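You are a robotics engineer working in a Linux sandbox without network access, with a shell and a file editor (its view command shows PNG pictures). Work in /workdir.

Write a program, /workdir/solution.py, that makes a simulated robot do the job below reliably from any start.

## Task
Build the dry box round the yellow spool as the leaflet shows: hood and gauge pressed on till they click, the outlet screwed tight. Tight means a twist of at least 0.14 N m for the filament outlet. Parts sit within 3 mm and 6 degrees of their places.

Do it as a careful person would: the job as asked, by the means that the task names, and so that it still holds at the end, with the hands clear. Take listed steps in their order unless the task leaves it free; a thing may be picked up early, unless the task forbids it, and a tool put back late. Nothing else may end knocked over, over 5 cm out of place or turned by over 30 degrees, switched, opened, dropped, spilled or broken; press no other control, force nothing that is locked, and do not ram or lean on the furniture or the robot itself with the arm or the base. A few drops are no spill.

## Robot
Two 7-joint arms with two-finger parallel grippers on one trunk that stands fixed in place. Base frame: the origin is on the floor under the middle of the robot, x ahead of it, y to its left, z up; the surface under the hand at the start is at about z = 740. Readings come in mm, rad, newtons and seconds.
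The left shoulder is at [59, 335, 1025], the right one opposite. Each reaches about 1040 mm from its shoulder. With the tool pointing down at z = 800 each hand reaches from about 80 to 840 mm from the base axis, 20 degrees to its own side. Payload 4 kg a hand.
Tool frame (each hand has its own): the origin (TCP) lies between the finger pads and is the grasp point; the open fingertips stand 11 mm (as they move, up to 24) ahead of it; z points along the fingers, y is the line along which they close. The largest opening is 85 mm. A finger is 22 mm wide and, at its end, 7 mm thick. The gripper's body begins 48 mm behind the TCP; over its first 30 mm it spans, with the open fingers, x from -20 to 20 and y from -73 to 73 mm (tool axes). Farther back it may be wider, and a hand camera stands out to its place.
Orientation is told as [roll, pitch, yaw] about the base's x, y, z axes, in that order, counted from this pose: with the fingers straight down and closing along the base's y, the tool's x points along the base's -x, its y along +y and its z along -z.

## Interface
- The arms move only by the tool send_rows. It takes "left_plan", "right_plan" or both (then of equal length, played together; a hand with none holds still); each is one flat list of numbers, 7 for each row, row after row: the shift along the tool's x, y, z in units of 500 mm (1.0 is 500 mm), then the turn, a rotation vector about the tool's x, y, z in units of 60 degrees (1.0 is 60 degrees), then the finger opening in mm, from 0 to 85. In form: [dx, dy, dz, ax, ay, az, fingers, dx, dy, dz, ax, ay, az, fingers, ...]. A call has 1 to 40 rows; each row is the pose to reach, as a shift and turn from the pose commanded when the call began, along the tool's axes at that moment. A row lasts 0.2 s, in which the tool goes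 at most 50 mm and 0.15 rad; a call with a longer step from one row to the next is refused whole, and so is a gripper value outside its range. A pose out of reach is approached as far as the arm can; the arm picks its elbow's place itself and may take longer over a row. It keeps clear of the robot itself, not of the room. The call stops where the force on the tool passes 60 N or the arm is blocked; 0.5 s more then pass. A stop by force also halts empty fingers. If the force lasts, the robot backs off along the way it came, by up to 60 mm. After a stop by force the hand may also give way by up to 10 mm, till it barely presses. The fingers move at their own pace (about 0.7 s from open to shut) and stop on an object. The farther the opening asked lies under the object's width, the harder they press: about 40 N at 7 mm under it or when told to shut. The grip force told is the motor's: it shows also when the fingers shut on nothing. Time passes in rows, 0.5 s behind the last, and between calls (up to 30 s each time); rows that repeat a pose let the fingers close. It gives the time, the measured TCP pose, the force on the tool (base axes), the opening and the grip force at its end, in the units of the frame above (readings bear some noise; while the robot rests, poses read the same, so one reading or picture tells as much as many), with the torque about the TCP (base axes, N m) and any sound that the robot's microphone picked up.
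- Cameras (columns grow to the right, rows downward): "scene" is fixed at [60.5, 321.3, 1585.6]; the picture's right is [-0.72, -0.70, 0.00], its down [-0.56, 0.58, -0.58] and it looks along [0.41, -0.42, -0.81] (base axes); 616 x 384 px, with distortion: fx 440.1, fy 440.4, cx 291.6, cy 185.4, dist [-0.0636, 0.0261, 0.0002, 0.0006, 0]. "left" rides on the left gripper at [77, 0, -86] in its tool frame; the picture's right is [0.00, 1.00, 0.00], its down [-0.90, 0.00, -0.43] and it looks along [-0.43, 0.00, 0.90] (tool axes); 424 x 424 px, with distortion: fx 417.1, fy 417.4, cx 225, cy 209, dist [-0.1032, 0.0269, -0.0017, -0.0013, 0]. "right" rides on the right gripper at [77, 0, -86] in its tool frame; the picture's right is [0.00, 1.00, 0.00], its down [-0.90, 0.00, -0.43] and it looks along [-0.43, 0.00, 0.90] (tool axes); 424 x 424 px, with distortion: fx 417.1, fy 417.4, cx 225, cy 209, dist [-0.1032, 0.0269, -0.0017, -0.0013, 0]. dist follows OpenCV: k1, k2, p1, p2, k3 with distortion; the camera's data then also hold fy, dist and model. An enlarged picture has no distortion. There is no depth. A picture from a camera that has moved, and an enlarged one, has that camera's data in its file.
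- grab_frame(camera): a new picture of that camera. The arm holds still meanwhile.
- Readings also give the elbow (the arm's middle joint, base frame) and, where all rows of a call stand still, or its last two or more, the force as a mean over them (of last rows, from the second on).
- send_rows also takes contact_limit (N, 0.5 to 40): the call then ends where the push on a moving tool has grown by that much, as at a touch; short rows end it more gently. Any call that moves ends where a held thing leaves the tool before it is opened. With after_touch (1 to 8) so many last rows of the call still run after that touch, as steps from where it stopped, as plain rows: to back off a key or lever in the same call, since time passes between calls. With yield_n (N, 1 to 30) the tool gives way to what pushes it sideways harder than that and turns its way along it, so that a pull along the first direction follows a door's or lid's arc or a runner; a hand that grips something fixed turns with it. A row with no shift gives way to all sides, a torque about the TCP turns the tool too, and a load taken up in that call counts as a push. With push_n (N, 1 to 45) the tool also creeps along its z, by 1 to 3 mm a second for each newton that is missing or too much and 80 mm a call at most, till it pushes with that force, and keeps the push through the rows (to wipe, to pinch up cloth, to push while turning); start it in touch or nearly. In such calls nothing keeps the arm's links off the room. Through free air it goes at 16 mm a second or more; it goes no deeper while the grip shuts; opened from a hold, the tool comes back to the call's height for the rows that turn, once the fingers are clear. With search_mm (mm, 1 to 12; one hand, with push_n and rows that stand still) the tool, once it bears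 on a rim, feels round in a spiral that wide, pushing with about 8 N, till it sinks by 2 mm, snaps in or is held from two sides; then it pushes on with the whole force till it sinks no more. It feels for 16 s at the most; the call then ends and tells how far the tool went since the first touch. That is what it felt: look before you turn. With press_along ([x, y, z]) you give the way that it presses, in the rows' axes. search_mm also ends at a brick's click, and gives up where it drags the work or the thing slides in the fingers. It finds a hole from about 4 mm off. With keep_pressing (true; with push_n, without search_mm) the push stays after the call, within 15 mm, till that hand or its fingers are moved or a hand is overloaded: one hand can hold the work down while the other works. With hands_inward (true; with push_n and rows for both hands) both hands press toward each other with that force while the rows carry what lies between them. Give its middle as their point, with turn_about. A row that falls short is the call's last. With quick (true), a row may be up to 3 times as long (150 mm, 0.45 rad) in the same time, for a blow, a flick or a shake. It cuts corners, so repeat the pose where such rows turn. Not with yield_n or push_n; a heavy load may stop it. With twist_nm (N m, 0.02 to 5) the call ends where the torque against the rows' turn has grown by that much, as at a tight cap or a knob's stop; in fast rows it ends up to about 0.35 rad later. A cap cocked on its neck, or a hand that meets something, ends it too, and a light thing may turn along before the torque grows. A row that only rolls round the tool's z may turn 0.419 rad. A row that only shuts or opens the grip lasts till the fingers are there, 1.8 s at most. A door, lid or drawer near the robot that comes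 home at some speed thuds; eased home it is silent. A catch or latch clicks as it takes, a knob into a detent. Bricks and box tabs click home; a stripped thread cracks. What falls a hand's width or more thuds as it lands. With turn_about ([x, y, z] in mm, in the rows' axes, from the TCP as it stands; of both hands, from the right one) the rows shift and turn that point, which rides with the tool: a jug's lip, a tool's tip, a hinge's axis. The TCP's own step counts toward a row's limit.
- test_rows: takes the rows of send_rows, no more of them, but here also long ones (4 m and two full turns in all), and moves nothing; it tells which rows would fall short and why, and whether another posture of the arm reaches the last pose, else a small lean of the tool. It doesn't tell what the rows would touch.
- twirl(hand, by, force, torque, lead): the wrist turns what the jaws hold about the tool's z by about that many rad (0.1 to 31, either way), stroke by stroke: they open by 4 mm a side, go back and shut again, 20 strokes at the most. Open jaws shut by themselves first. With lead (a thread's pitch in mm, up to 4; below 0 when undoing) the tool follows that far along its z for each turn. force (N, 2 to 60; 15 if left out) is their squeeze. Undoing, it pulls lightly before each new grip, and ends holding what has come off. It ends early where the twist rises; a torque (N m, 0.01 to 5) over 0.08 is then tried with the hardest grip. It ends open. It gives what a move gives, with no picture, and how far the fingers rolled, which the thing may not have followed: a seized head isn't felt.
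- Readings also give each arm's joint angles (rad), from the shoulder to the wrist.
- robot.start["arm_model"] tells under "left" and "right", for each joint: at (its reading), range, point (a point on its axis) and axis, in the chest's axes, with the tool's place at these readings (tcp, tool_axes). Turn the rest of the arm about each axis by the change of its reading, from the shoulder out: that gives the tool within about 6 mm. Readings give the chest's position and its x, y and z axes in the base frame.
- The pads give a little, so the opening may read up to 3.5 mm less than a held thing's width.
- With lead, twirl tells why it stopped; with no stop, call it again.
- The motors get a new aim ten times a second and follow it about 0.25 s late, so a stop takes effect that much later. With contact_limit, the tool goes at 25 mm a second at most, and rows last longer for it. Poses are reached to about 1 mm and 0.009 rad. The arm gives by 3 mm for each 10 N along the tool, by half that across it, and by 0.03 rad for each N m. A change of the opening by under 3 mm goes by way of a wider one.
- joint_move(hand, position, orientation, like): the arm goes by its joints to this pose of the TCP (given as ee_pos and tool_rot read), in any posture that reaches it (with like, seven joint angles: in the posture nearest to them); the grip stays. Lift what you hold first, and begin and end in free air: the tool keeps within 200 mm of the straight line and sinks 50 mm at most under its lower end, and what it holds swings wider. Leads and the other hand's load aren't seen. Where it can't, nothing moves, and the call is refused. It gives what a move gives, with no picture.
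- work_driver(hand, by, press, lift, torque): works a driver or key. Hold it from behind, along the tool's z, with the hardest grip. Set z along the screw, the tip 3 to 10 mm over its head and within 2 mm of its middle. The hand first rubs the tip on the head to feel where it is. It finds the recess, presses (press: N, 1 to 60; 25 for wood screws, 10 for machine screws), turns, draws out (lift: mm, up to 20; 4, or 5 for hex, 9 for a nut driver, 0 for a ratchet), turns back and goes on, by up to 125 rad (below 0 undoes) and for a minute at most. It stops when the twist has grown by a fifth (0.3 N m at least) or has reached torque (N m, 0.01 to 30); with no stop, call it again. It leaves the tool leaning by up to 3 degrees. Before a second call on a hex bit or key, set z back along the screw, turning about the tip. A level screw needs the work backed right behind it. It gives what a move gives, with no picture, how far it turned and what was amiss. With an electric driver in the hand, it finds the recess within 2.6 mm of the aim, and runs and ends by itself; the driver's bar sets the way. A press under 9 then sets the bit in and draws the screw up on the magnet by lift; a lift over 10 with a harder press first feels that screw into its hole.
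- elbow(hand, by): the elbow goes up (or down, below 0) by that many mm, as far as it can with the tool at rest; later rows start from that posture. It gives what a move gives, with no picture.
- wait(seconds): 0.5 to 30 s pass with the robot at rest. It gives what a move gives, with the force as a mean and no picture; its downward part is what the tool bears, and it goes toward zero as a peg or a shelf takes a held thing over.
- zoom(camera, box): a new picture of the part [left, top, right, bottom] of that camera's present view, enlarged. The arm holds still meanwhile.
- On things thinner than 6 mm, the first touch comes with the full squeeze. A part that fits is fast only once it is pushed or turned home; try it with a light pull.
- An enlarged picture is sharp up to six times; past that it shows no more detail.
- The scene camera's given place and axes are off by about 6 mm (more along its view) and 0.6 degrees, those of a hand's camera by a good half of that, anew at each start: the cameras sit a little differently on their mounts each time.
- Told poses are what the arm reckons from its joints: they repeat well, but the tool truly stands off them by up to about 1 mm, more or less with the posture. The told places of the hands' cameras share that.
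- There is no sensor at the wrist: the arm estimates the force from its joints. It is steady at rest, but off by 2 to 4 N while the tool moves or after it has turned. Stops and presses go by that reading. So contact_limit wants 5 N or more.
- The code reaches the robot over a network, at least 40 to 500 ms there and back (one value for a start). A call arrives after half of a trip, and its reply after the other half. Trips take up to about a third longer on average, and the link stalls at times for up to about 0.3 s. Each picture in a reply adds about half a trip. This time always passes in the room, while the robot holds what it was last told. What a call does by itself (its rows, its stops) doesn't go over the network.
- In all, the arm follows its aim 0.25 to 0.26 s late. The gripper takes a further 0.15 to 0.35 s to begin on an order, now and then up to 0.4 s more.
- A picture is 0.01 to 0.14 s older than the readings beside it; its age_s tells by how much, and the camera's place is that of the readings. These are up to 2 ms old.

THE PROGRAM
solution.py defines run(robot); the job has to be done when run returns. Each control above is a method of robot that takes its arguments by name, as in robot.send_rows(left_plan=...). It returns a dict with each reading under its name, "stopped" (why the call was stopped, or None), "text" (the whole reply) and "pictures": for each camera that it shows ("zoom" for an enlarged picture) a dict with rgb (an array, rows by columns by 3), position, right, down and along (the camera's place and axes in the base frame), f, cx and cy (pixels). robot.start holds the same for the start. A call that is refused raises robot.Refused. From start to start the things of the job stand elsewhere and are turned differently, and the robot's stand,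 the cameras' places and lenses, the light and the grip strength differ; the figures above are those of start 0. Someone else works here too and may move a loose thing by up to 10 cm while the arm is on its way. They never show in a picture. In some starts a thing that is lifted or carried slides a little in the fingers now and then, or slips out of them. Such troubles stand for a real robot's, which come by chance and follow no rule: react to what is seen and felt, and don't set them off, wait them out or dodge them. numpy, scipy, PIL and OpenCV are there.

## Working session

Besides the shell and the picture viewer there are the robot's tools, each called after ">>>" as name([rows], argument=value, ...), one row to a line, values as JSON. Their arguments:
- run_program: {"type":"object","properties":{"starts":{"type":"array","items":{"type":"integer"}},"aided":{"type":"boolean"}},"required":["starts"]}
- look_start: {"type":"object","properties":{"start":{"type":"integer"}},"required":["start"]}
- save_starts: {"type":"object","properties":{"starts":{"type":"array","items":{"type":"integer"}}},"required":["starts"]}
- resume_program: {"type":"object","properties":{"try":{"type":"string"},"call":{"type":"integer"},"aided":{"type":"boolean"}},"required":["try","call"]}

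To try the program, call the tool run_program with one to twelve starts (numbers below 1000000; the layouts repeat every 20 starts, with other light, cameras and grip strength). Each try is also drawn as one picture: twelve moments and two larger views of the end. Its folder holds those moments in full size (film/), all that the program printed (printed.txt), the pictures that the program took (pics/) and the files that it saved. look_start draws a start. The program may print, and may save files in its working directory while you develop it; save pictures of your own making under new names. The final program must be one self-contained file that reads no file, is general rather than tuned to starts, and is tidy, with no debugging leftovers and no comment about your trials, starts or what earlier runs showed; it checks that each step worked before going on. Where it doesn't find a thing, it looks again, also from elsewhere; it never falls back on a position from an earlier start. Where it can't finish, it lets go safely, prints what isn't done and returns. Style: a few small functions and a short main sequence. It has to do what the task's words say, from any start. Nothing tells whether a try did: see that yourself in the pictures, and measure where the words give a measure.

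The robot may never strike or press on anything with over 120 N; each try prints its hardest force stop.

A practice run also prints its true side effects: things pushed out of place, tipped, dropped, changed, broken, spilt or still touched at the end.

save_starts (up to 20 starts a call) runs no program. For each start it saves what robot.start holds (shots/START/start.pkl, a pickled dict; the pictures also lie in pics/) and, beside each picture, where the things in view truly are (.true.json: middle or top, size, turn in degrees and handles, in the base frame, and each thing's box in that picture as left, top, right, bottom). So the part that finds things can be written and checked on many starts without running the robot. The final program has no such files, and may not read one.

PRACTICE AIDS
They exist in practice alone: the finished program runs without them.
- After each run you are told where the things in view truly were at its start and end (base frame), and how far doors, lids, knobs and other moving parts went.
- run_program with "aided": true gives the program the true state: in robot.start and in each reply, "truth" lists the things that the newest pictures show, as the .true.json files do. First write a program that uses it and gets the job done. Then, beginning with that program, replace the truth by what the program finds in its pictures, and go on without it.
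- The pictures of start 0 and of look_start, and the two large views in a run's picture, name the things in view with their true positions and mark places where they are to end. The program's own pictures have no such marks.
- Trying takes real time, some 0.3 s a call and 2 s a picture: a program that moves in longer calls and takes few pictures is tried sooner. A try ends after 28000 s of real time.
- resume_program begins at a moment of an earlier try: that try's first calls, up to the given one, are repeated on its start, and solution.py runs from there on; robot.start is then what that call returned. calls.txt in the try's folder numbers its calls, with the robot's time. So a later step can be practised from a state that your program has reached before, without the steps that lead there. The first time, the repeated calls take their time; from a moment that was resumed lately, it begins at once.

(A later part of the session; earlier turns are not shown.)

>>> run_program(starts=[60,61,62,64,65,66,69,70,72,73], aided=true)

```text
start 60: the program ran to its end; ended at 351 s after 185 calls; force stops 0; side effects: none; picture: runs/046_start60/film.png
truly, at the start (base frame, mm): dry box base middle [402.0, -61.0, 760.0], turned 29.0 degrees; spool roller middle [298.0, 64.0, 753.0], turned -63.0 degrees; spool roller middle [368.0, 143.0, 753.0], turned -86.0 degrees; desiccant pod middle [259.0, -204.0, 749.0], turned -137.0 degrees; small filament spool middle [482.0, 127.0, 817.0], turned -59.0 degrees; dry box hood middle [415.0, -293.0, 840.0], turned 109.0 degrees; humidity gauge middle [302.0, -309.0, 749.0], turned 146.0 degrees; filament outlet middle [272.0, -139.0, 754.0], turned -17.0 degrees; spool chock middle [482.0, 127.0,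 753.0], turned -59.0 degrees; dry box leaflet middle [733.0, 0.0, 873.0], turned -86.0 degrees; red motor lead middle [399.0, -500.0, 743.0]; outlet stand middle [275.0, -80.0, 747.0], turned -90.0 degrees
truly, at the end (base frame, mm): dry box base middle [402.0, -61.0, 760.0], turned 29.0 degrees; spool roller middle [439.0, -40.0, 774.0], turned -151.0 degrees; spool roller middle [364.0, -80.0, 774.0], turned -151.0 degrees; desiccant pod middle [402.0, -61.0, 759.0], turned -107.0 degrees; small filament spool middle [401.0, -60.0, 841.0], turned -151.0 degrees; dry box hood middle [486.0, -162.0, 840.0], turned 177.0 degrees; humidity gauge middle [302.0, -309.0, 749.0], turned 146.0 degrees; filament outlet middle [272.0, -139.0, 754.0], turned -17.0 degrees
DROP hood 0.79 [ 458.8  -77.8 1129.2] call 180
dry box hood [486.0, -162.0, 840.0] 177.0 0
real 439 pics 58

start 61: the program ran to its end; ended at 295 s after 181 calls; force stops 0; side effects: none; picture: runs/046_start61/film.png
truly, at the start (base frame, mm): dry box base middle [433.0, -3.0, 760.0], turned -98.0 degrees; spool roller middle [349.0, 153.0, 753.0], turned -79.0 degrees; spool roller middle [352.0, 285.0, 753.0], turned -95.0 degrees; desiccant pod middle [432.0, -282.0, 749.0], turned -86.0 degrees; small filament spool middle [590.0, 191.0, 817.0], turned -13.0 degrees; dry box hood middle [550.0, -147.0, 840.0], turned 93.0 degrees; humidity gauge middle [345.0, -260.0, 749.0], turned -96.0 degrees; filament outlet middle [335.0, 48.0, 754.0], turned 71.0 degrees; spool chock middle [590.0, 191.0, 753.0], turned -13.0 degrees; dry box leaflet middle [813.0, -95.0, 873.0], turned -93.0 degrees; outlet stand middle [325.0, -30.0, 747.0], turned -90.0 degrees; red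 motor lead middle [449.0, -450.0, 743.0]
truly, at the end (base frame, mm): dry box base middle [433.0, -3.0, 760.0], turned -98.0 degrees; spool roller middle [440.0, 39.0, 774.0], turned -98.0 degrees; spool roller middle [428.0, -45.0, 774.0], turned 82.0 degrees; desiccant pod middle [434.0, -3.0, 759.0], turned -51.0 degrees; small filament spool middle [434.0, -3.0, 842.0], turned -98.0 degrees; dry box hood middle [631.0, -80.0, 778.0], turned 86.0 degrees; humidity gauge middle [345.0, -260.0, 749.0], turned -96.0 degrees; filament outlet middle [335.0, 48.0, 754.0], turned 71.0 degrees
DROP hood 0.84 [ 427.8  -44.6 1128.9] call 175
dry box hood [631.0, -80.0, 778.0] 86.0 90
real 394 pics 60

start 62: the program ran to its end; ended at 331 s after 180 calls; force stops 0; side effects: none; picture: runs/046_start62/film.png
truly, at the start (base frame, mm): dry box base middle [519.0, -28.0, 760.0], turned -93.0 degrees; spool roller middle [365.0, 57.0, 753.0], turned -106.0 degrees; spool roller middle [524.0, 233.0, 753.0], turned -63.0 degrees; desiccant pod middle [669.0, -35.0, 749.0], turned -88.0 degrees; small filament spool middle [595.0, 138.0, 817.0], turned -18.0 degrees; dry box hood middle [514.0, -245.0, 840.0], turned -100.0 degrees; humidity gauge middle [410.0, -263.0, 749.0], turned -172.0 degrees; filament outlet middle [433.0, -17.0, 754.0], turned -174.0 degrees; spool chock middle [595.0, 138.0, 753.0], turned -18.0 degrees; outlet stand middle [375.0, -80.0, 747.0], turned -90.0 degrees; dry box leaflet middle [844.0, -42.0, 873.0], turned -83.0 degrees
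truly, at the end (base frame, mm): dry box base middle [519.0, -28.0, 760.0], turned -93.0 degrees; spool roller middle [517.0, -71.0, 774.0], turned -93.0 degrees; spool roller middle [521.0, 14.0, 774.0], turned -93.0 degrees; desiccant pod middle [520.0, -28.0, 759.0], turned -74.0 degrees; small filament spool middle [519.0, -28.0, 842.0], turned -93.0 degrees; dry box hood middle [653.0, -474.0, 781.0], turned 74.0 degrees; humidity gauge middle [410.0, -263.0, 749.0], turned -172.0 degrees; filament outlet middle [433.0, -17.0, 754.0], turned -174.0 degrees
DROP hood 0.67 [ 516.6  -80.4 1128.4] call 175
dry box hood [653.0, -474.0, 781.0] 74.0 89
real 417 pics 57

start 64: the program ran to its end; ended at 360 s after 197 calls; force stops 0; side effects: none; picture: runs/046_start64/film.png
truly, at the start (base frame, mm): dry box base middle [551.0, 27.0, 760.0], turned 165.0 degrees; spool roller middle [342.0, 73.0, 753.0], turned -122.0 degrees; spool roller middle [320.0, 165.0, 753.0], turned -93.0 degrees; desiccant pod middle [377.0, -250.0, 749.0], turned 117.0 degrees; small filament spool middle [486.0, 197.0, 817.0], turned -11.0 degrees; dry box hood middle [539.0, -293.0, 840.0], turned -48.0 degrees; humidity gauge middle [308.0, -108.0, 749.0], turned 142.0 degrees; filament outlet middle [421.0, -102.0, 754.0], turned -47.0 degrees; spool chock middle [486.0, 197.0, 753.0], turned -11.0 degrees; outlet stand middle [325.0, -30.0, 747.0], turned -90.0 degrees
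truly, at the end (base frame, mm): dry box base middle [551.0, 27.0, 760.0], turned 165.0 degrees; spool roller middle [509.0, 38.0, 774.0], turned 165.0 degrees; spool roller middle [591.0, 15.0, 774.0], turned -15.0 degrees; desiccant pod middle [550.0, 28.0, 759.0], turned 147.0 degrees; small filament spool middle [550.0, 27.0, 842.0], turned -15.0 degrees; dry box hood middle [555.0, -166.0, 840.0], turned -108.0 degrees; humidity gauge middle [308.0, -108.0, 749.0], turned 142.0 degrees; filament outlet middle [421.0, -102.0, 754.0], turned -47.0 degrees
Trouble with the roller: stopped in row 16 (left hand): the held thing left the tool
Trouble with the roller: no hand can take it
DROP hood 0.37 [ 565.5 -139.7 1003.9] call 192
dry box hood [555.0, -166.0, 840.0] -108.0 0
real 441 pics 62

start 65: the program ran to its end; ended at 314 s after 194 calls; force stops 0; side effects: none; picture: runs/046_start65/film.png
truly, at the start (base frame, mm): dry box base middle [588.0, -30.0, 760.0], turned 81.0 degrees; spool roller middle [355.0, 73.0, 753.0], turned -125.0 degrees; spool roller middle [469.0, 128.0, 753.0], turned -65.0 degrees; desiccant pod middle [451.0, 36.0, 749.0], turned -152.0 degrees; small filament spool middle [578.0, 248.0, 817.0], turned -30.0 degrees; dry box hood middle [640.0, -319.0, 840.0], turned 114.0 degrees; humidity gauge middle [362.0, -270.0, 749.0], turned 61.0 degrees; filament outlet middle [434.0, -300.0, 754.0], turned 166.0 degrees; spool chock middle [578.0, 248.0, 753.0], turned -30.0 degrees; outlet stand middle [325.0, -30.0, 747.0], turned -90.0 degrees; dry box leaflet middle [800.0, 41.0, 873.0], turned -82.0 degrees; red motor lead middle [449.0, -450.0, 743.0]; red plug middle [325.0, -424.0, 746.0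], turned 90.0 degrees
truly, at the end (base frame, mm): dry box base middle [588.0, -30.0, 760.0], turned 81.0 degrees; spool roller middle [594.0, 12.0, 774.0], turned -99.0 degrees; spool roller middle [581.0, -71.0, 774.0], turned -99.0 degrees; desiccant pod middle [588.0, -30.0, 759.0], turned -114.0 degrees; small filament spool middle [587.0, -30.0, 841.0], turned -99.0 degrees; dry box hood middle [628.0, -296.0, 778.0], turned 178.0 degrees; humidity gauge middle [362.0, -270.0, 749.0], turned 61.0 degrees; filament outlet middle [434.0, -300.0, 754.0], turned 166.0 degrees
DROP hood 0.6 [ 611.3 -123.6 1129.3] call 189
dry box hood [628.0, -296.0, 778.0] 178.0 90
real 427 pics 64

start 66: the program ran to its end; ended at 294 s after 183 calls; force stops 0; side effects: none; picture: runs/046_start66/film.png
truly, at the start (base frame, mm): dry box base middle [504.0, 13.0, 760.0], turned -71.0 degrees; spool roller middle [387.0, 232.0, 753.0], turned -67.0 degrees; spool roller middle [314.0, 307.0, 753.0], turned -111.0 degrees; desiccant pod middle [379.0, 89.0, 749.0], turned 29.0 degrees; small filament spool middle [515.0, 300.0, 817.0], turned -47.0 degrees; dry box hood middle [366.0, -137.0, 840.0], turned -93.0 degrees; humidity gauge middle [274.0, -70.0, 749.0], turned 150.0 degrees; filament outlet middle [453.0, -189.0, 754.0], turned -57.0 degrees; spool chock middle [515.0, 300.0, 753.0], turned -47.0 degrees; dry box leaflet middle [748.0, 134.0, 873.0], turned -96.0 degrees; outlet stand middle [275.0, 20.0, 747.0], turned -90.0 degrees; red motor lead middle [399.0, -400.0, 743.0]
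truly, at the end (base frame, mm): dry box base middle [504.0, 13.0, 760.0], turned -71.0 degrees; spool roller middle [491.0, 52.0, 774.0], turned -71.0 degrees; spool roller middle [518.0, -27.0, 774.0], turned 109.0 degrees; desiccant pod middle [504.0, 13.0, 759.0], turned 18.0 degrees; small filament spool middle [505.0, 13.0, 842.0], turned -71.0 degrees; dry box hood middle [409.0, 14.0, 840.0], turned -73.0 degrees; humidity gauge middle [274.0, -70.0, 749.0], turned 150.0 degrees; filament outlet middle [453.0, -189.0, 754.0], turned -57.0 degrees; spool chock middle [515.0, 300.0, 753.0], turned -47.0 degrees; red plug middle [275.0, -374.0, 746.0], turned 90.0 degrees
DROP hood 0.86 [ 471.8   43.3 1128.1] call 178
dry box hood [409.0, 14.0, 840.0] -73.0 0
real 387 pics 62

start 69: the program ran to its end; ended at 250 s after 144 calls; force stops 0; side effects: none; picture: runs/046_start69/film.png
truly, at the start (base frame, mm): dry box base middle [393.0, -50.0, 760.0], turned -93.0 degrees; spool roller middle [406.0, 112.0, 753.0], turned -104.0 degrees; spool roller middle [286.0, 203.0, 753.0], turned -86.0 degrees; desiccant pod middle [524.0, -39.0, 749.0], turned 110.0 degrees; small filament spool middle [478.0, 202.0, 817.0], turned -22.0 degrees; dry box hood middle [505.0, -314.0, 840.0], turned 25.0 degrees; humidity gauge middle [303.0, -196.0, 749.0], turned 102.0 degrees; filament outlet middle [490.0, -127.0, 754.0], turned -94.0 degrees; spool chock middle [478.0, 202.0, 753.0], turned -22.0 degrees; dry box leaflet middle [762.0, 58.0, 873.0], turned -88.0 degrees; outlet stand middle [275.0, -80.0, 747.0], turned -90.0 degrees; red motor lead middle [399.0, -500.0, 743.0]
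truly, at the end (base frame, mm): dry box base middle [393.0, -50.0, 760.0], turned -93.0 degrees; spool roller middle [395.0, -8.0, 774.0], turned -93.0 degrees; desiccant pod middle [393.0, -50.0, 759.0], turned 90.0 degrees; small filament spool middle [478.0, 202.0, 817.0], turned -22.0 degrees; dry box hood middle [505.0, -314.0, 840.0], turned 25.0 degrees; humidity gauge middle [303.0, -196.0, 749.0], turned 102.0 degrees; filament outlet middle [490.0, -127.0, 754.0], turned -94.0 degrees; red motor lead middle [399.0, -500.0, 743.0]; red plug middle [275.0, -526.0, 746.0], turned 90.0 degrees; red plug middle [275.0, -474.0, 746.0], turned 90.0 degrees; green plug middle [311.0, -669.0, 746.0], turned 0.0 degrees; green plug middle [259.0, -669.0, 746.0], turned 0.0 degrees; stepper driver unit middle [410.0, -765.0, 757.0], turned -90.0 degrees; motor test rig middle [510.0, -765.0, 776.0], turned -90.0 degrees
Trouble with the roller: the fingers missed it
Not done: the roller is nowhere to be seen. Still to fit: roller, spool, hood, gauge, outlet
real 329 pics 54

start 70: the program ran to its end; ended at 279 s after 179 calls; force stops 0; side effects: none; picture: runs/046_start70/film.png
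truly, at the start (base frame, mm): dry box base middle [459.0, -66.0, 760.0], turned 2.0 degrees; spool roller middle [319.0, 151.0, 753.0], turned -57.0 degrees; desiccant pod middle [305.0, -290.0, 749.0], turned -68.0 degrees; small filament spool middle [485.0, 208.0, 817.0], turned -28.0 degrees; dry box hood middle [535.0, -284.0, 840.0], turned 46.0 degrees; humidity gauge middle [357.0, 34.0, 749.0], turned -63.0 degrees; filament outlet middle [482.0, 79.0, 754.0], turned 79.0 degrees; spool chock middle [485.0, 208.0, 753.0], turned -28.0 degrees; outlet stand middle [275.0, -30.0, 747.0], turned -90.0 degrees; dry box leaflet middle [768.0, -27.0, 873.0], turned -92.0 degrees
truly, at the end (base frame, mm): dry box base middle [458.0, -67.0, 760.0], turned 2.0 degrees; spool roller middle [416.0, -69.0, 774.0], turned 2.0 degrees; spool roller middle [500.0, -64.0, 774.0], turned 2.0 degrees; desiccant pod middle [458.0, -67.0, 759.0], turned 23.0 degrees; small filament spool middle [458.0, -66.0, 842.0], turned 2.0 degrees; dry box hood middle [622.0, -66.0, 829.0], turned 1.0 degrees; humidity gauge middle [357.0, 34.0, 749.0], turned -63.0 degrees; filament outlet middle [482.0, 79.0, 754.0], turned 79.0 degrees
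DROP hood 0.94 [ 500.3  -64.8 1128.3] call 174
dry box hood [622.0, -66.0, 829.0] 1.0 97
real 387 pics 57

start 72: the program ran to its end; ended at 291 s after 178 calls; force stops 0; side effects: none; picture: runs/046_start72/film.png
truly, at the start (base frame, mm): dry box base middle [571.0, -3.0, 760.0], turned -6.0 degrees; spool roller middle [374.0, -5.0, 753.0], turned -63.0 degrees; spool roller middle [385.0, 132.0, 753.0], turned -63.0 degrees; desiccant pod middle [386.0, -188.0, 749.0], turned 145.0 degrees; small filament spool middle [596.0, 201.0, 817.0], turned -20.0 degrees; dry box hood middle [585.0, -231.0, 840.0], turned -156.0 degrees; humidity gauge middle [361.0, -299.0, 749.0], turned -4.0 degrees; filament outlet middle [530.0, -90.0, 754.0], turned 154.0 degrees; spool chock middle [596.0, 201.0, 753.0], turned -20.0 degrees; outlet stand middle [375.0, -80.0, 747.0], turned -90.0 degrees; dry box leaflet middle [820.0, 4.0, 873.0], turned -93.0 degrees; red plug middle [375.0, -474.0, 746.0], turned 90.0 degrees; red motor lead middle [499.0, -500.0, 743.0]
truly, at the end (base frame, mm): dry box base middle [571.0, -3.0, 760.0], turned -6.0 degrees; spool roller middle [529.0, 1.0, 774.0], turned -6.0 degrees; spool roller middle [613.0, -7.0, 774.0], turned 174.0 degrees; desiccant pod middle [570.0, -4.0, 759.0], turned -146.0 degrees; small filament spool middle [571.0, -3.0, 841.0], turned -6.0 degrees; dry box hood middle [595.0, -120.0, 840.0], turned 174.0 degrees; humidity gauge middle [361.0, -299.0, 749.0], turned -4.0 degrees; filament outlet middle [642.0, -190.0, 754.0], turned 7.0 degrees
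DROP hood 0.84 [ 594.1  -33.9 1127.4] call 173
dry box hood [595.0, -120.0, 840.0] 174.0 0
filament outlet [642.0, -190.0, 754.0] 7.0 180
real 391 pics 56

start 73: the program ran to its end; ended at 386 s after 178 calls; force stops 0; side effects: none; picture: runs/046_start73/film.png
truly, at the start (base frame, mm): dry box base middle [566.0, -167.0, 760.0], turned 108.0 degrees; spool roller middle [396.0, 124.0, 753.0], turned -96.0 degrees; spool roller middle [304.0, 148.0, 753.0], turned -78.0 degrees; desiccant pod middle [423.0, -121.0, 749.0], turned -57.0 degrees; small filament spool middle [592.0, 144.0, 817.0], turned -15.0 degrees; dry box hood middle [438.0, -376.0, 840.0], turned -82.0 degrees; humidity gauge middle [534.0, -1.0, 749.0], turned 35.0 degrees; filament outlet middle [344.0, 61.0, 754.0], turned 13.0 degrees; spool chock middle [592.0, 144.0, 753.0], turned -15.0 degrees; outlet stand middle [325.0, -80.0, 747.0], turned -90.0 degrees; dry box leaflet middle [805.0, 13.0, 873.0], turned -97.0 degrees; red motor lead middle [449.0, -500.0, 743.0]
truly, at the end (base frame, mm): dry box base middle [566.0, -167.0, 760.0], turned 108.0 degrees; spool roller middle [579.0, -207.0, 774.0], turned 108.0 degrees; spool roller middle [340.0, 71.0, 753.0], turned 103.0 degrees; desiccant pod middle [566.0, -166.0, 759.0], turned 156.0 degrees; small filament spool middle [592.0, 144.0, 817.0], turned -15.0 degrees; dry box hood middle [438.0, -376.0, 840.0], turned -82.0 degrees; humidity gauge middle [535.0, -4.0, 749.0], turned 38.0 degrees; filament outlet middle [274.0, 15.0, 754.0], turned 4.0 degrees; red plug middle [325.0, -526.0, 746.0], turned 90.0 degrees; red plug middle [325.0, -474.0, 746.0], turned 90.0 degrees; red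 motor lead middle [449.0, -500.0, 743.0]; green plug middle [361.0, -669.0, 746.0], turned 0.0 degrees; green plug middle [309.0, -669.0, 746.0], turned 0.0 degrees; stepper driver unit middle [460.0, -765.0, 757.0], turned -90.0 degrees
Trouble with the roller: stopped in row 16 (right hand): the held thing left the tool
Trouble with the roller: no hand can take it
Trouble with the roller: stopped in row 8 (right hand): the held thing left the tool
Not done: the roller is nowhere to be seen. Still to fit: roller, spool, hood, gauge, outlet
real 440 pics 59
```

```bash
cd /workdir; for s in 69 73; do echo == $s; tac runs/046_start$s/log.txt | awk '{print} /PICK roller/{n++} n==2{exit}' | tac | tail -32 | cut -c1-135; done
```

```text
== 69
  76  122.7 PICK roller right [406. 112. 772.] twist 5.13 lean 0.0 cost 16 True
  81  129.8    grip 0.73 [ -0.2   0.  -32.1] lean [-0. -0.] w 19.9  [-0.6  0.5  0.9] 0.1 truetilt 90
  83  134.0    grip 0.85 [ -0.2   0.  -32.2] lean [ 0. -0.] w 19.9  [-0.4  0.3  0.8] 0.3 truetilt 90
  84  134.0    track base True 0.70 [393 -49 760] yaw 87 tilt 0 ERR [-0.2  0.6  0. ] 0.4 truetilt 0
  86  136.7    grip 0.82 [ -0.2   0.  -32.2] lean [ 0. -0.] w 19.9  [-0.1 -0.1  0.7] 0.3 truetilt 90
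  95  149.6   LOWER roller True proud 0.5 F 10.11 lag [0.4 0.4 4.9] stretch 473
 100  155.2    track base True 0.72 [393 -49 760] yaw 87 tilt 0 ERR [-0.5  1.   0. ] 0.4 truetilt 0
 101  155.2 SITS roller True 0.91 [ 0.6 -0.2  0. ] [394  -7 774] yaw -3 tilt 0 ERR [-0.5  1.   0. ] 0.4 truetilt 90
 103  160.3    examine roller 0.94 [286 203 753] yaw 4 tilt 0 ERR [-0.4 -0.5  0. ] 0.1 truetilt 90
 105  162.2    examine roller 0.97 [286 203 753] yaw 4 tilt 0 ERR [-0.3 -0.3  0. ] 0.1 truetilt 90
 105  162.2 PICK roller right [286. 203. 772.] twist 5.18 lean 0.0 cost 1 True
 106  164.5        send_rows ['heard: thud'] [285.6, 202.2, 795.4]
 108  167.9 PRINT Trouble with the roller: the fingers missed it
 114  174.9    examine roller 0.00 none
 120  183.8    examine roller 0.24 [ 291 -528  753] yaw 168 tilt 0 ERR [-103.7 -519.5  -21. ] -9.0 truetilt 90
 129  207.4    examine roller 0.31 [ 298 -466  753] yaw 13 tilt 0 ERR [ -97.3 -457.6  -21. ] 16.4 truetilt 90
 132  212.5    examine roller 0.34 [ 303 -515  753] yaw 20 tilt 0 ERR [ -92.5 -506.9  -21. ] 23.2 truetilt 90
 133  212.5    examine roller 0.34 [ 303 -463  753] yaw 19 tilt 0 ERR [ -92.2 -455.5  -21. ] 22.5 truetilt 90
 136  219.1    examine roller 0.37 [ 447 -480  753] yaw 169 tilt 0 ERR [  51.9 -471.5  -21. ] -8.2 truetilt 90
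 143  241.8 PRINT Not done: the roller is nowhere to be seen. Still to fit: roller, spool, hood, gauge, outlet
== 73
 111  214.8 PICK roller right [440.   0. 772.] twist 4.0 lean 0.0 cost 2 True
 116  223.2    grip 0.72 [ -0.5  -0.  -32.2] lean [-0.  0.] w 20.1  [-0.4  0.4  1.1] -0.2 truetilt 90
 118  229.4    grip 0.77 [ -0.4  -0.  -32.3] lean [0.  0.1] w 20.1  [ 0.3 -0.1  1. ] 0.1 truetilt 90
 119  229.4    track base True 0.55 [ 566 -167  760] yaw 108 tilt 0 ERR [-0.   0.3  0. ] -0.2 truetilt 0
 121  233.2    grip 0.74 [ -0.4  -0.  -32.4] lean [0.  0.1] w 20.1  [0.7 0.3 0. ] -0.4 truetilt 90
 130  249.4   LOWER roller True proud 0.6 F 8.47 lag [0.6 0.2 5.1] stretch 540
 135  255.7    track base True 0.61 [ 566 -167  760] yaw 108 tilt 0 ERR [-0.2  0.3  0. ] -0.1 truetilt 0
 136  255.7 SITS roller True 0.90 [0.7 0.5 0. ] [ 579 -207  774] yaw -162 tilt 0 ERR [ 0.2 -0.2  0. ] -0.1 truetilt 90
 138  263.6    examine roller 0.97 [304 148 753] yaw 12 tilt 0 ERR [-0.2 -0.1  0. ] 0.1 truetilt 90
 140  266.1    examine roller 0.98 [304 148 753] yaw 12 tilt 0 ERR [-0.1 -0.1  0. ] 0.1 truetilt 90
 140  266.1 PICK roller right [304. 148. 772.] twist 2.25 lean 0.0 cost 2 True
 145  274.7    grip 0.64 [ -0.2   0.  -31.4] lean [-0.  0.] w 20.1  [0.  0.4 0.9] 0.0 truetilt 90
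 146  278.5        send_rows ['stopped in row 8 (right hand): the held thing left the tool; the commanded pose is now the measured one'
 146  278.5 PRINT Trouble with the roller: stopped in row 8 (right hand): the held thing left the tool
 153  303.6    examine roller 0.13 [363  86 753] yaw -165 tilt 0 ERR [23.  15.4  0. ] 1.9 truetilt 90
 177  376.2 PRINT Not done: the roller is nowhere to be seen. Still to fit: roller, spool, hood, gauge, outlet
```

```bash
cd /workdir; ls; cat mk.sh; wc -l src/*.py; ls runs 2>/dev/null | tail -5
```

```text
__pycache__
dev
mk.sh
mont.py
old
pics
runs
shots
solution.py
src
start0
tab.py
#!/bin/sh
# mk.sh [log]: put solution.py together
cd /workdir/src; cat a_head.py b_things.py c_see.py d_arm.py e_scene.py f_job.py > ../solution.py
for f in "$@"; do cat $f >> ../solution.py; done
python -m py_compile ../solution.py; wc -l ../solution.py
  133 src/a_head.py
  190 src/b_things.py
  239 src/c_see.py
  160 src/d_arm.py
  113 src/e_scene.py
  403 src/f_job.py
   37 src/z_drop.py
   63 src/z_log.py
   14 src/z_shape.py
   11 src/z_twist.py
 1363 total
046_start66
046_start69
046_start70
046_start72
046_start73
```

```bash
cd /workdir; cat src/a_head.py src/b_things.py
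```

```text
"""Build the filament dry box: pod, rollers, spool, hood, gauge and outlet, in the leaflet's order.

Lengths are in mm, angles in rad. A pose is a 4 x 4 matrix. A thing's frame has its origin in the
middle of its underside and z up. A hand's frame has its origin at the TCP, z up along the wrist,
y along the closing line, and the camera on its -x side.
"""
from dataclasses import dataclass, field, replace
from itertools import chain, product
from operator import itemgetter

import cv2
import numpy as np
from numpy.linalg import inv, norm
from scipy.ndimage import map_coordinates
from scipy.spatial.transform import Rotation

PI = np.pi
TABLE = 740.0
TIGHT = 0.2  # N m: the twist that the outlet is given, well above the 0.14 asked for
TO_TOOL = np.array([-1.0, 1.0, -1.0])  # hand axes to the robot's tool axes
first = itemgetter(0)


class Trouble(Exception):
    """A step did not go as it should, and can be tried again."""


class Failure(Exception):
    """The job cannot be finished."""


# ---------------------------------------------------------------- geometry

def pose(x=0.0, y=0.0, z=0.0, yaw=0.0, pitch=0.0, roll=0.0):
    T = np.eye(4)
    T[:3, :3] = Rotation.from_euler('xyz', [roll, pitch, yaw]).as_matrix()
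    T[:3, 3] = x, y, z
    return T


def apply(T, points):
    return points @ T[:3, :3].T + T[:3, 3]


def raised(T, dz):
    return pose(z=dz) @ T


def wrap(angle):
    return (angle + PI) % (2 * PI) - PI


def lean_of(T):
    """The rotation vector that tips the vertical onto the pose's z axis."""
    axis = np.cross([0, 0, 1], T[:3, 2])
    return axis * np.arctan2(norm(axis), T[2, 2]) / max(norm(axis), 1e-9)


def tilt_of(T):
    return np.arccos(np.clip(T[2, 2], -1, 1))


def yaw_of(T):
    R = Rotation.from_rotvec(-lean_of(T)).as_matrix() @ T[:3, :3]
    return np.arctan2(R[1, 0], R[0, 0])


def turned(T, rotvec, pivot):
    M = np.eye(4)
    M[:3, :3] = Rotation.from_rotvec(rotvec).as_matrix()
    M[:3, 3] = pivot - M[:3, :3] @ pivot
    return M @ T


def between(A, B, t):
    M = turned(A, Rotation.from_matrix(B[:3, :3] @ A[:3, :3].T).as_rotvec() * t, A[:3, 3])
    M[:3, 3] += (B - A)[:3, 3] * t
    return M


def gap(A, B):
    return norm((B - A)[:3, 3])


def angle(A, B):
    return np.arccos(np.clip((np.sum(A[:3, :3] * B[:3, :3]) - 1) / 2, -1, 1))


def in_steps(poses, step, turn=0.13):
    """The poses after the first, with more put in wherever the way between two is too long."""
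    out = []
    for A, B in zip(poses, poses[1:]):
        n = int(max(gap(A, B) / step, angle(A, B) / turn)) + 1
        out += [between(A, B, k / n) for k in range(1, n + 1)]
    return out


def grid(xs, ys, zs):
    return np.stack(np.meshgrid(xs, ys, zs, indexing='ij'), axis=-1).squeeze()


def block(length, width, z0, z1, x=0.0, y=0.0, n=2):
    """The corners of a box, or a lattice of n points a side through it."""
    sides = (np.linspace(x - length / 2, x + length / 2, n), np.linspace(y - width / 2, y + width / 2, n),
             np.linspace(z0, z1, n))
    return np.array(list(product(*sides)))


def disc(diameter, *heights, x=0.0):
    a = np.linspace(0, 2 * PI, 48, endpoint=False)
    return np.array([[x + diameter / 2 * np.cos(t), diameter / 2 * np.sin(t), z] for z in heights for t in a])


def wheel(diameter, axis_z, *offsets, axis='x'):
    """Circles round a level axis."""
    return disc(diameter, *offsets)[:, [2, 1, 0] if axis == 'x' else [0, 2, 1]] + [0, 0, axis_z]


def tip_length(opening):
    """How far the fingertips stand below the TCP."""
    return 57.15 * np.sqrt(1 - (opening / 114.3 - 0.085) ** 2) - 31.9


def hand_blocks(opening, n=2):
    """Pads, fingers, knuckles, body, plug, camera and wrist, in the hand's frame."""
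    tip, half = -tip_length(opening), opening / 2
    fingers = [b for s in (-1, 1) for b in (block(22, 7, tip, tip + 38, 0, s * (half + 3.5), n),
                                            block(24, 8, tip + 12, tip + 45, 0, s * (half + 11), n),
                                            block(40, 32, tip + 42, 50, 0, s * (half + 15), n))]
    return fingers + [block(42, 124 + opening / 4, 48, 95, n=n), block(26, 60, 82, 122, 43, n=n), block(40, 40, 76, 120, -80, n=n),
                      disc(82, *np.linspace(90, 320, n)), block(44, 98, 142, 180, -60, n=n)]


# ---------------------------------------------------------------- how the things look

@dataclass(frozen=True)
class Colour:
    """Tones are log ratios against the wood of the table."""
    edge: tuple             # weights of red, green and blue whose sum falls off at its edge
    blueness: tuple = (-9, 9)
    redness: tuple = (-9, 9)
    lightness: tuple = (-9, 9)
    either: bool = False    # whether what lies behind it is as often lighter as darker


WHITE = Colour((-0.4, 0, 1), (0.2, 0.85), (-9, 0.1), (0.05, 9))
PALE = Colour((-0.4, 0, 1), (-0.05, 0.85), (-9, 0.07), (-0.8, 9), either=True)
SLATE = Colour((-1, 0, 0.4), (0.25, 0.85), (-9, 0.1), (-9, -0.05))
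DARK = Colour((-1, 0, 0.4), (-0.25, 0.85), (-9, 0.25), (-9, -0.12))
BLACK = Colour((-0.5, -0.5, 0), (-9, 9), (-9, 0.3), (-9, -0.1))
ORANGE = Colour((1, 0, -1), (-9, -0.35), (0.12, 0.75))
RED = Colour((1, -1, 0), (-9, 9), (0.42, 9))
BLUE = Colour((-1, 0, 1), (0.58, 9), either=True)
YELLOW = Colour((0, 1, -1), (-9, -0.45), (-9, 0.22))
BRASS = Colour((1, 0, -0.5), (-9, 9), (-9, 0.4), (-0.7, 9), either=True)
STEEL = Colour((-1, 0, 0.3))
HOLE = Colour((-0.3, -0.3, -0.3))
RIDGE = Colour((0.3, 0.3, 0.3))
PLATE = Colour((-1, 0, 1), (0.1, 9))


@dataclass
class Mark:
    """A convex piece of a thing. One without a colour only hides the others."""
    colour: Colour
    points: np.ndarray
    layer: int = 0          # marks of a lower layer always lie behind


@dataclass
class Look:
    marks: list
    patch: tuple            # the middle of the patch of colour that gives the thing away
    radius: float           # of that patch
    colours: tuple          # of that patch
    headings: np.ndarray    # the yaws to try
    tilts: tuple = ()       # how it may lie when it has fallen, rolled about its x axis
    face: str = ''          # what shows on its top
    hollow: float = 0.0     # the share of the patch's radius that is a hole
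    loose: bool = True      # whether it may come to lie anyhow
    axle: str = ''          # the level axis, if any, about which a turn does not show
    trim: list = ()         # finer marks, to measure it by from near

    @property
    def points(self):
        return np.concatenate([m.points for m in self.marks if m.colour])

    @property
    def middle(self):
        return (self.points.min(0) + self.points.max(0)) / 2

    def lowest(self, T):
        return apply(T, self.points)[:, 2].min()


def yaws(n, span):
    return np.arange(n) * span / n


def pad(side):
    """An open finger's pad, with its rounded tip."""
    rim = [(s * (6.13 + 4.82 * np.cos(a)), -6.18 - 4.82 * np.sin(a)) for s in (-1, 1) for a in np.linspace(0, PI / 2, 7)]
    return np.array([[x, side * y, z] for x, z in [*rim, (-10.95, 22), (10.95, 22)] for y in (42.6, 49.2)])


FINGERS = [m for s in (-1, 1) for m in (Mark(STEEL, pad(s)), Mark(None, block(24, 12, 1, 34, 0, s * 54.5)),
                                        Mark(None, block(40, 32, 22, 50, 0, s * 57)))]
FORKS = [block(18, 6, 10, 40, x, y) for x in (-42, 42) for y in (-29, 29)]
HANDLE = np.r_[block(35, 15.6, 176.6, 198.4, 4.1), block(32.6, 13.2, 176.6, 199.5, 4.1)]
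FALLEN = (0.4, 0.75, 1.15, PI / 2, PI)
LOOKS = {
    'base': Look([Mark(DARK, np.r_[block(167.5, 82.8, 1.2, 9), block(165.5, 80.8, 0, 10)]),
                  *[Mark(None, b) for b in (block(154, 70, 10, 19), *FORKS)]],
                 (0, 0, 10), 80, (SLATE,), yaws(48, PI), loose=False,
                 trim=[Mark(PLATE, block(166, 82, 10, 10), -3), Mark(RIDGE, disc(50.4, 15), -2), Mark(HOLE, disc(47.5, 15), -1),
                       *[Mark(RIDGE, block(150, 1.7, 19.5, 19.5, y=y), -1) for y in (-32.2, 32.2)],
                       *[Mark(RIDGE, block(1.7, 66, 19.5, 19.5, x), -1) for x in (-74.1, 74.1)], *[Mark(None, b) for b in FORKS]]),
    'stand': Look([Mark(BLACK, disc(9, 14))], (0, 0, 14), 5, (BLACK,), [0], loose=False),
    'pod': Look([Mark(PALE, np.r_[disc(43.9, 14.1, 17.3), disc(42.6, 18)]), Mark(ORANGE, disc(43.8, 0.6, 14))],
                (0, 0, 12), 22, (WHITE, ORANGE), [0], FALLEN, 'dots'),
    'roller': Look([*[Mark(RED, wheel(25.8, 13, 24.3 * s, 25 * s)) for s in (-1, 1)], Mark(RED, wheel(19.7, 13, -24.3, 24.3)),
                    *[Mark(None, wheel(8, 13, 25 * s, 32 * s)) for s in (-1, 1)]], (0, 0, 13), 25, (RED,), yaws(18, PI), axle='x'),
    'spool': Look([*[Mark(BLACK, wheel(139.8, 70, 20 * s, 22 * s, axis='y')) for s in (-1, 1)],
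                   Mark(YELLOW, wheel(122.3, 70, -20, 20, axis='y'))], (0, 0, 90), 55, (YELLOW,), yaws(36, PI), axle='y'),
    'hood': Look([Mark(WHITE, disc(49, 176.6, 177.5, x=-50)), Mark(HOLE, disc(38.5, 177.5, x=-50)), Mark(BLACK, HANDLE),
                  Mark(BRASS, disc(21.4, 176.6, 179.7, x=54)), Mark(HOLE, disc(12.3, 179.7, x=54))],
                 (-50, 0, 178), 25, (WHITE,), yaws(72, 2 * PI), hollow=0.72),
    'gauge': Look([Mark(PALE, np.r_[disc(45.1, 8.5, 18.6), disc(44.4, 19)]), Mark(PALE, disc(38, 0.7, 8.5))],
                  (0, 0, 12), 22, (WHITE,), [0], FALLEN, 'digits'),
    'outlet': Look([Mark(BLUE, disc(26.1, 8.9, 19.8)), Mark(BLACK, disc(10.2, 27, 29.8)), Mark(None, disc(11, 19.8, 26)),
                    Mark(BRASS, disc(8.5, 0, 8.9))], (0, 0, 14), 13, (BLUE,), [0], (0.75, PI / 2, 2.35, PI)),
}


# ---------------------------------------------------------------- how the things are handled

def turns(n, axis_z=0.0, pitches=(0,), rolls=(0,)):
    """Even turns about the vertical, each with these tips about a point at the given height."""
    return [pose(z=axis_z, yaw=a, pitch=b, roll=c) @ pose(z=-axis_z) for a, b, c in product(yaws(n, 2 * PI), pitches, rolls)]


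@dataclass
class Kind:
    size: tuple                 # length, width and height
    grasp: tuple = (0, 0, 0)    # where the TCP holds it
    turns: list = None          # turns that leave it the same
    width: float = 0.0          # between the pads
    release: float = 0.0        # the opening that lets it go
    over: float = 45.0          # this high above its seat it clears the work
    entry: float = 12.0         # from this high above its seat it may touch
    creep: float = 2.5          # the length of one step down from there
    click: float = 0.0          # if it clicks home: the hardest push to try, in N
    play: float = 2.0           # if not: how far above its seat it may come to bear
    pace: float = 21.0          # how far it is carried in one row
    rest: float = 0.0           # its underside above the table, as it is laid out
    solids: list = None         # what it takes up, where one box is too rough


KINDS = {
    'base': Kind((168, 84, 40), solids=[block(168, 84, 0, 16), *FORKS]),
    'leaflet': Kind((420, 193, 265)),
    'chock': Kind((112, 64, 26)),
    'stand': Kind((36, 36, 14)),
    'pod': Kind((44, 44, 18), (0, 0, 30), turns(24), 44, 52, 45, 9),
    'roller': Kind((64, 26, 26), (0, 0, 32), turns(2, 13, rolls=(0, -0.22, 0.22)), 20, 27, 35, 13),
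    'spool': Kind((140, 44, 140), (0, 0, 128), turns(2, 70, (0, -0.3, 0.3, -0.55, 0.55)), 44, 62, 35, 20,
                  play=9, pace=11, rest=7, solids=[wheel(140, 70, -22, 22, axis='y')]),
    'hood': Kind((161, 77, 200), (4, 0, 202.5), turns(1), 16, 40, 176, 14, click=24, solids=[block(161, 77, 0, 179), HANDLE]),
    'gauge': Kind((45, 45, 19), (0, 0, 31.5), turns(24), 45, 55, 45, 11, 1.4, click=10),
    'outlet': Kind((26, 26, 31), (0, 0, 32), turns(24), 26, 36, 40, 7, 1.4),
}


@dataclass(eq=False)
class Thing:
    name: str
    host: 'Thing' = None                        # what it goes onto
    seats: list = field(default_factory=list)   # its equally good places, in the host's frame
    seat: np.ndarray = None                     # the one that it has been fitted to
    seen: np.ndarray = None                     # till then: where it was last seen

    @property
    def kind(self):
        return KINDS[self.name]

    @property
    def T(self):
        return self.seen if self.seat is None else self.host.T @ self.seat

    @T.setter
    def T(self, T):
        if self.seat is None:
            self.seen = T
        else:
            self.host.T = T @ inv(self.seat)

    def top(self, points, margin):
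        """How high it reaches at each of these places, if it is widened by the margin."""
        (length, width, height), T = self.kind.size, self.T
        level, tops = pose(*T[:3, 3], yaw_of(T)), np.full(points.shape[:-1], -np.inf)
        x, y, _ = np.moveaxis(apply(inv(level), points), -1, 0)
        if self.name == 'leaflet':  # its origin is under its front edge, from where it leans back
            return np.where((abs(x) < length / 2 + margin) & (y > -margin), TABLE + np.minimum(2 * (y + margin), height), tops)
        for solid in self.kind.solids or [block(length, width, 0, height)]:
            corners = apply(inv(level) @ T, solid)
            (x0, y0, _), (x1, y1, z1) = corners.min(0) - margin, corners.max(0) + [margin, margin, T[2, 3]]
            tops = np.where((x > x0) & (x < x1) & (y > y0) & (y < y1), np.maximum(tops, z1), tops)
        return tops


def kit():
    """The base, and the parts in the order of the leaflet."""
    base = Thing('base')
    hood = Thing('hood', base, [pose(z=10, yaw=a) for a in (0, PI)])
    return base, [
        Thing('pod', base, [pose(z=10, yaw=a + b) for a in (-PI / 2, PI / 2) for b in (0, -0.25, 0.25)]),
        *[Thing('roller', base, [pose(x, 0, 21, a) for x in (-42, 42) for a in (-PI / 2, PI / 2)]) for _ in range(2)],
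        Thing('spool', base, [pose(z=32) @ turn for turn in KINDS['spool'].turns]),
        hood,
        Thing('gauge', hood, [pose(-50, 0, 171.5, a + b) for a in (0, PI) for b in (0, -0.3, 0.3, -0.6, 0.6)]),
        Thing('outlet', hood, [pose(54, 0, 177, a + PI / 4) for a in (0, PI)])]
```

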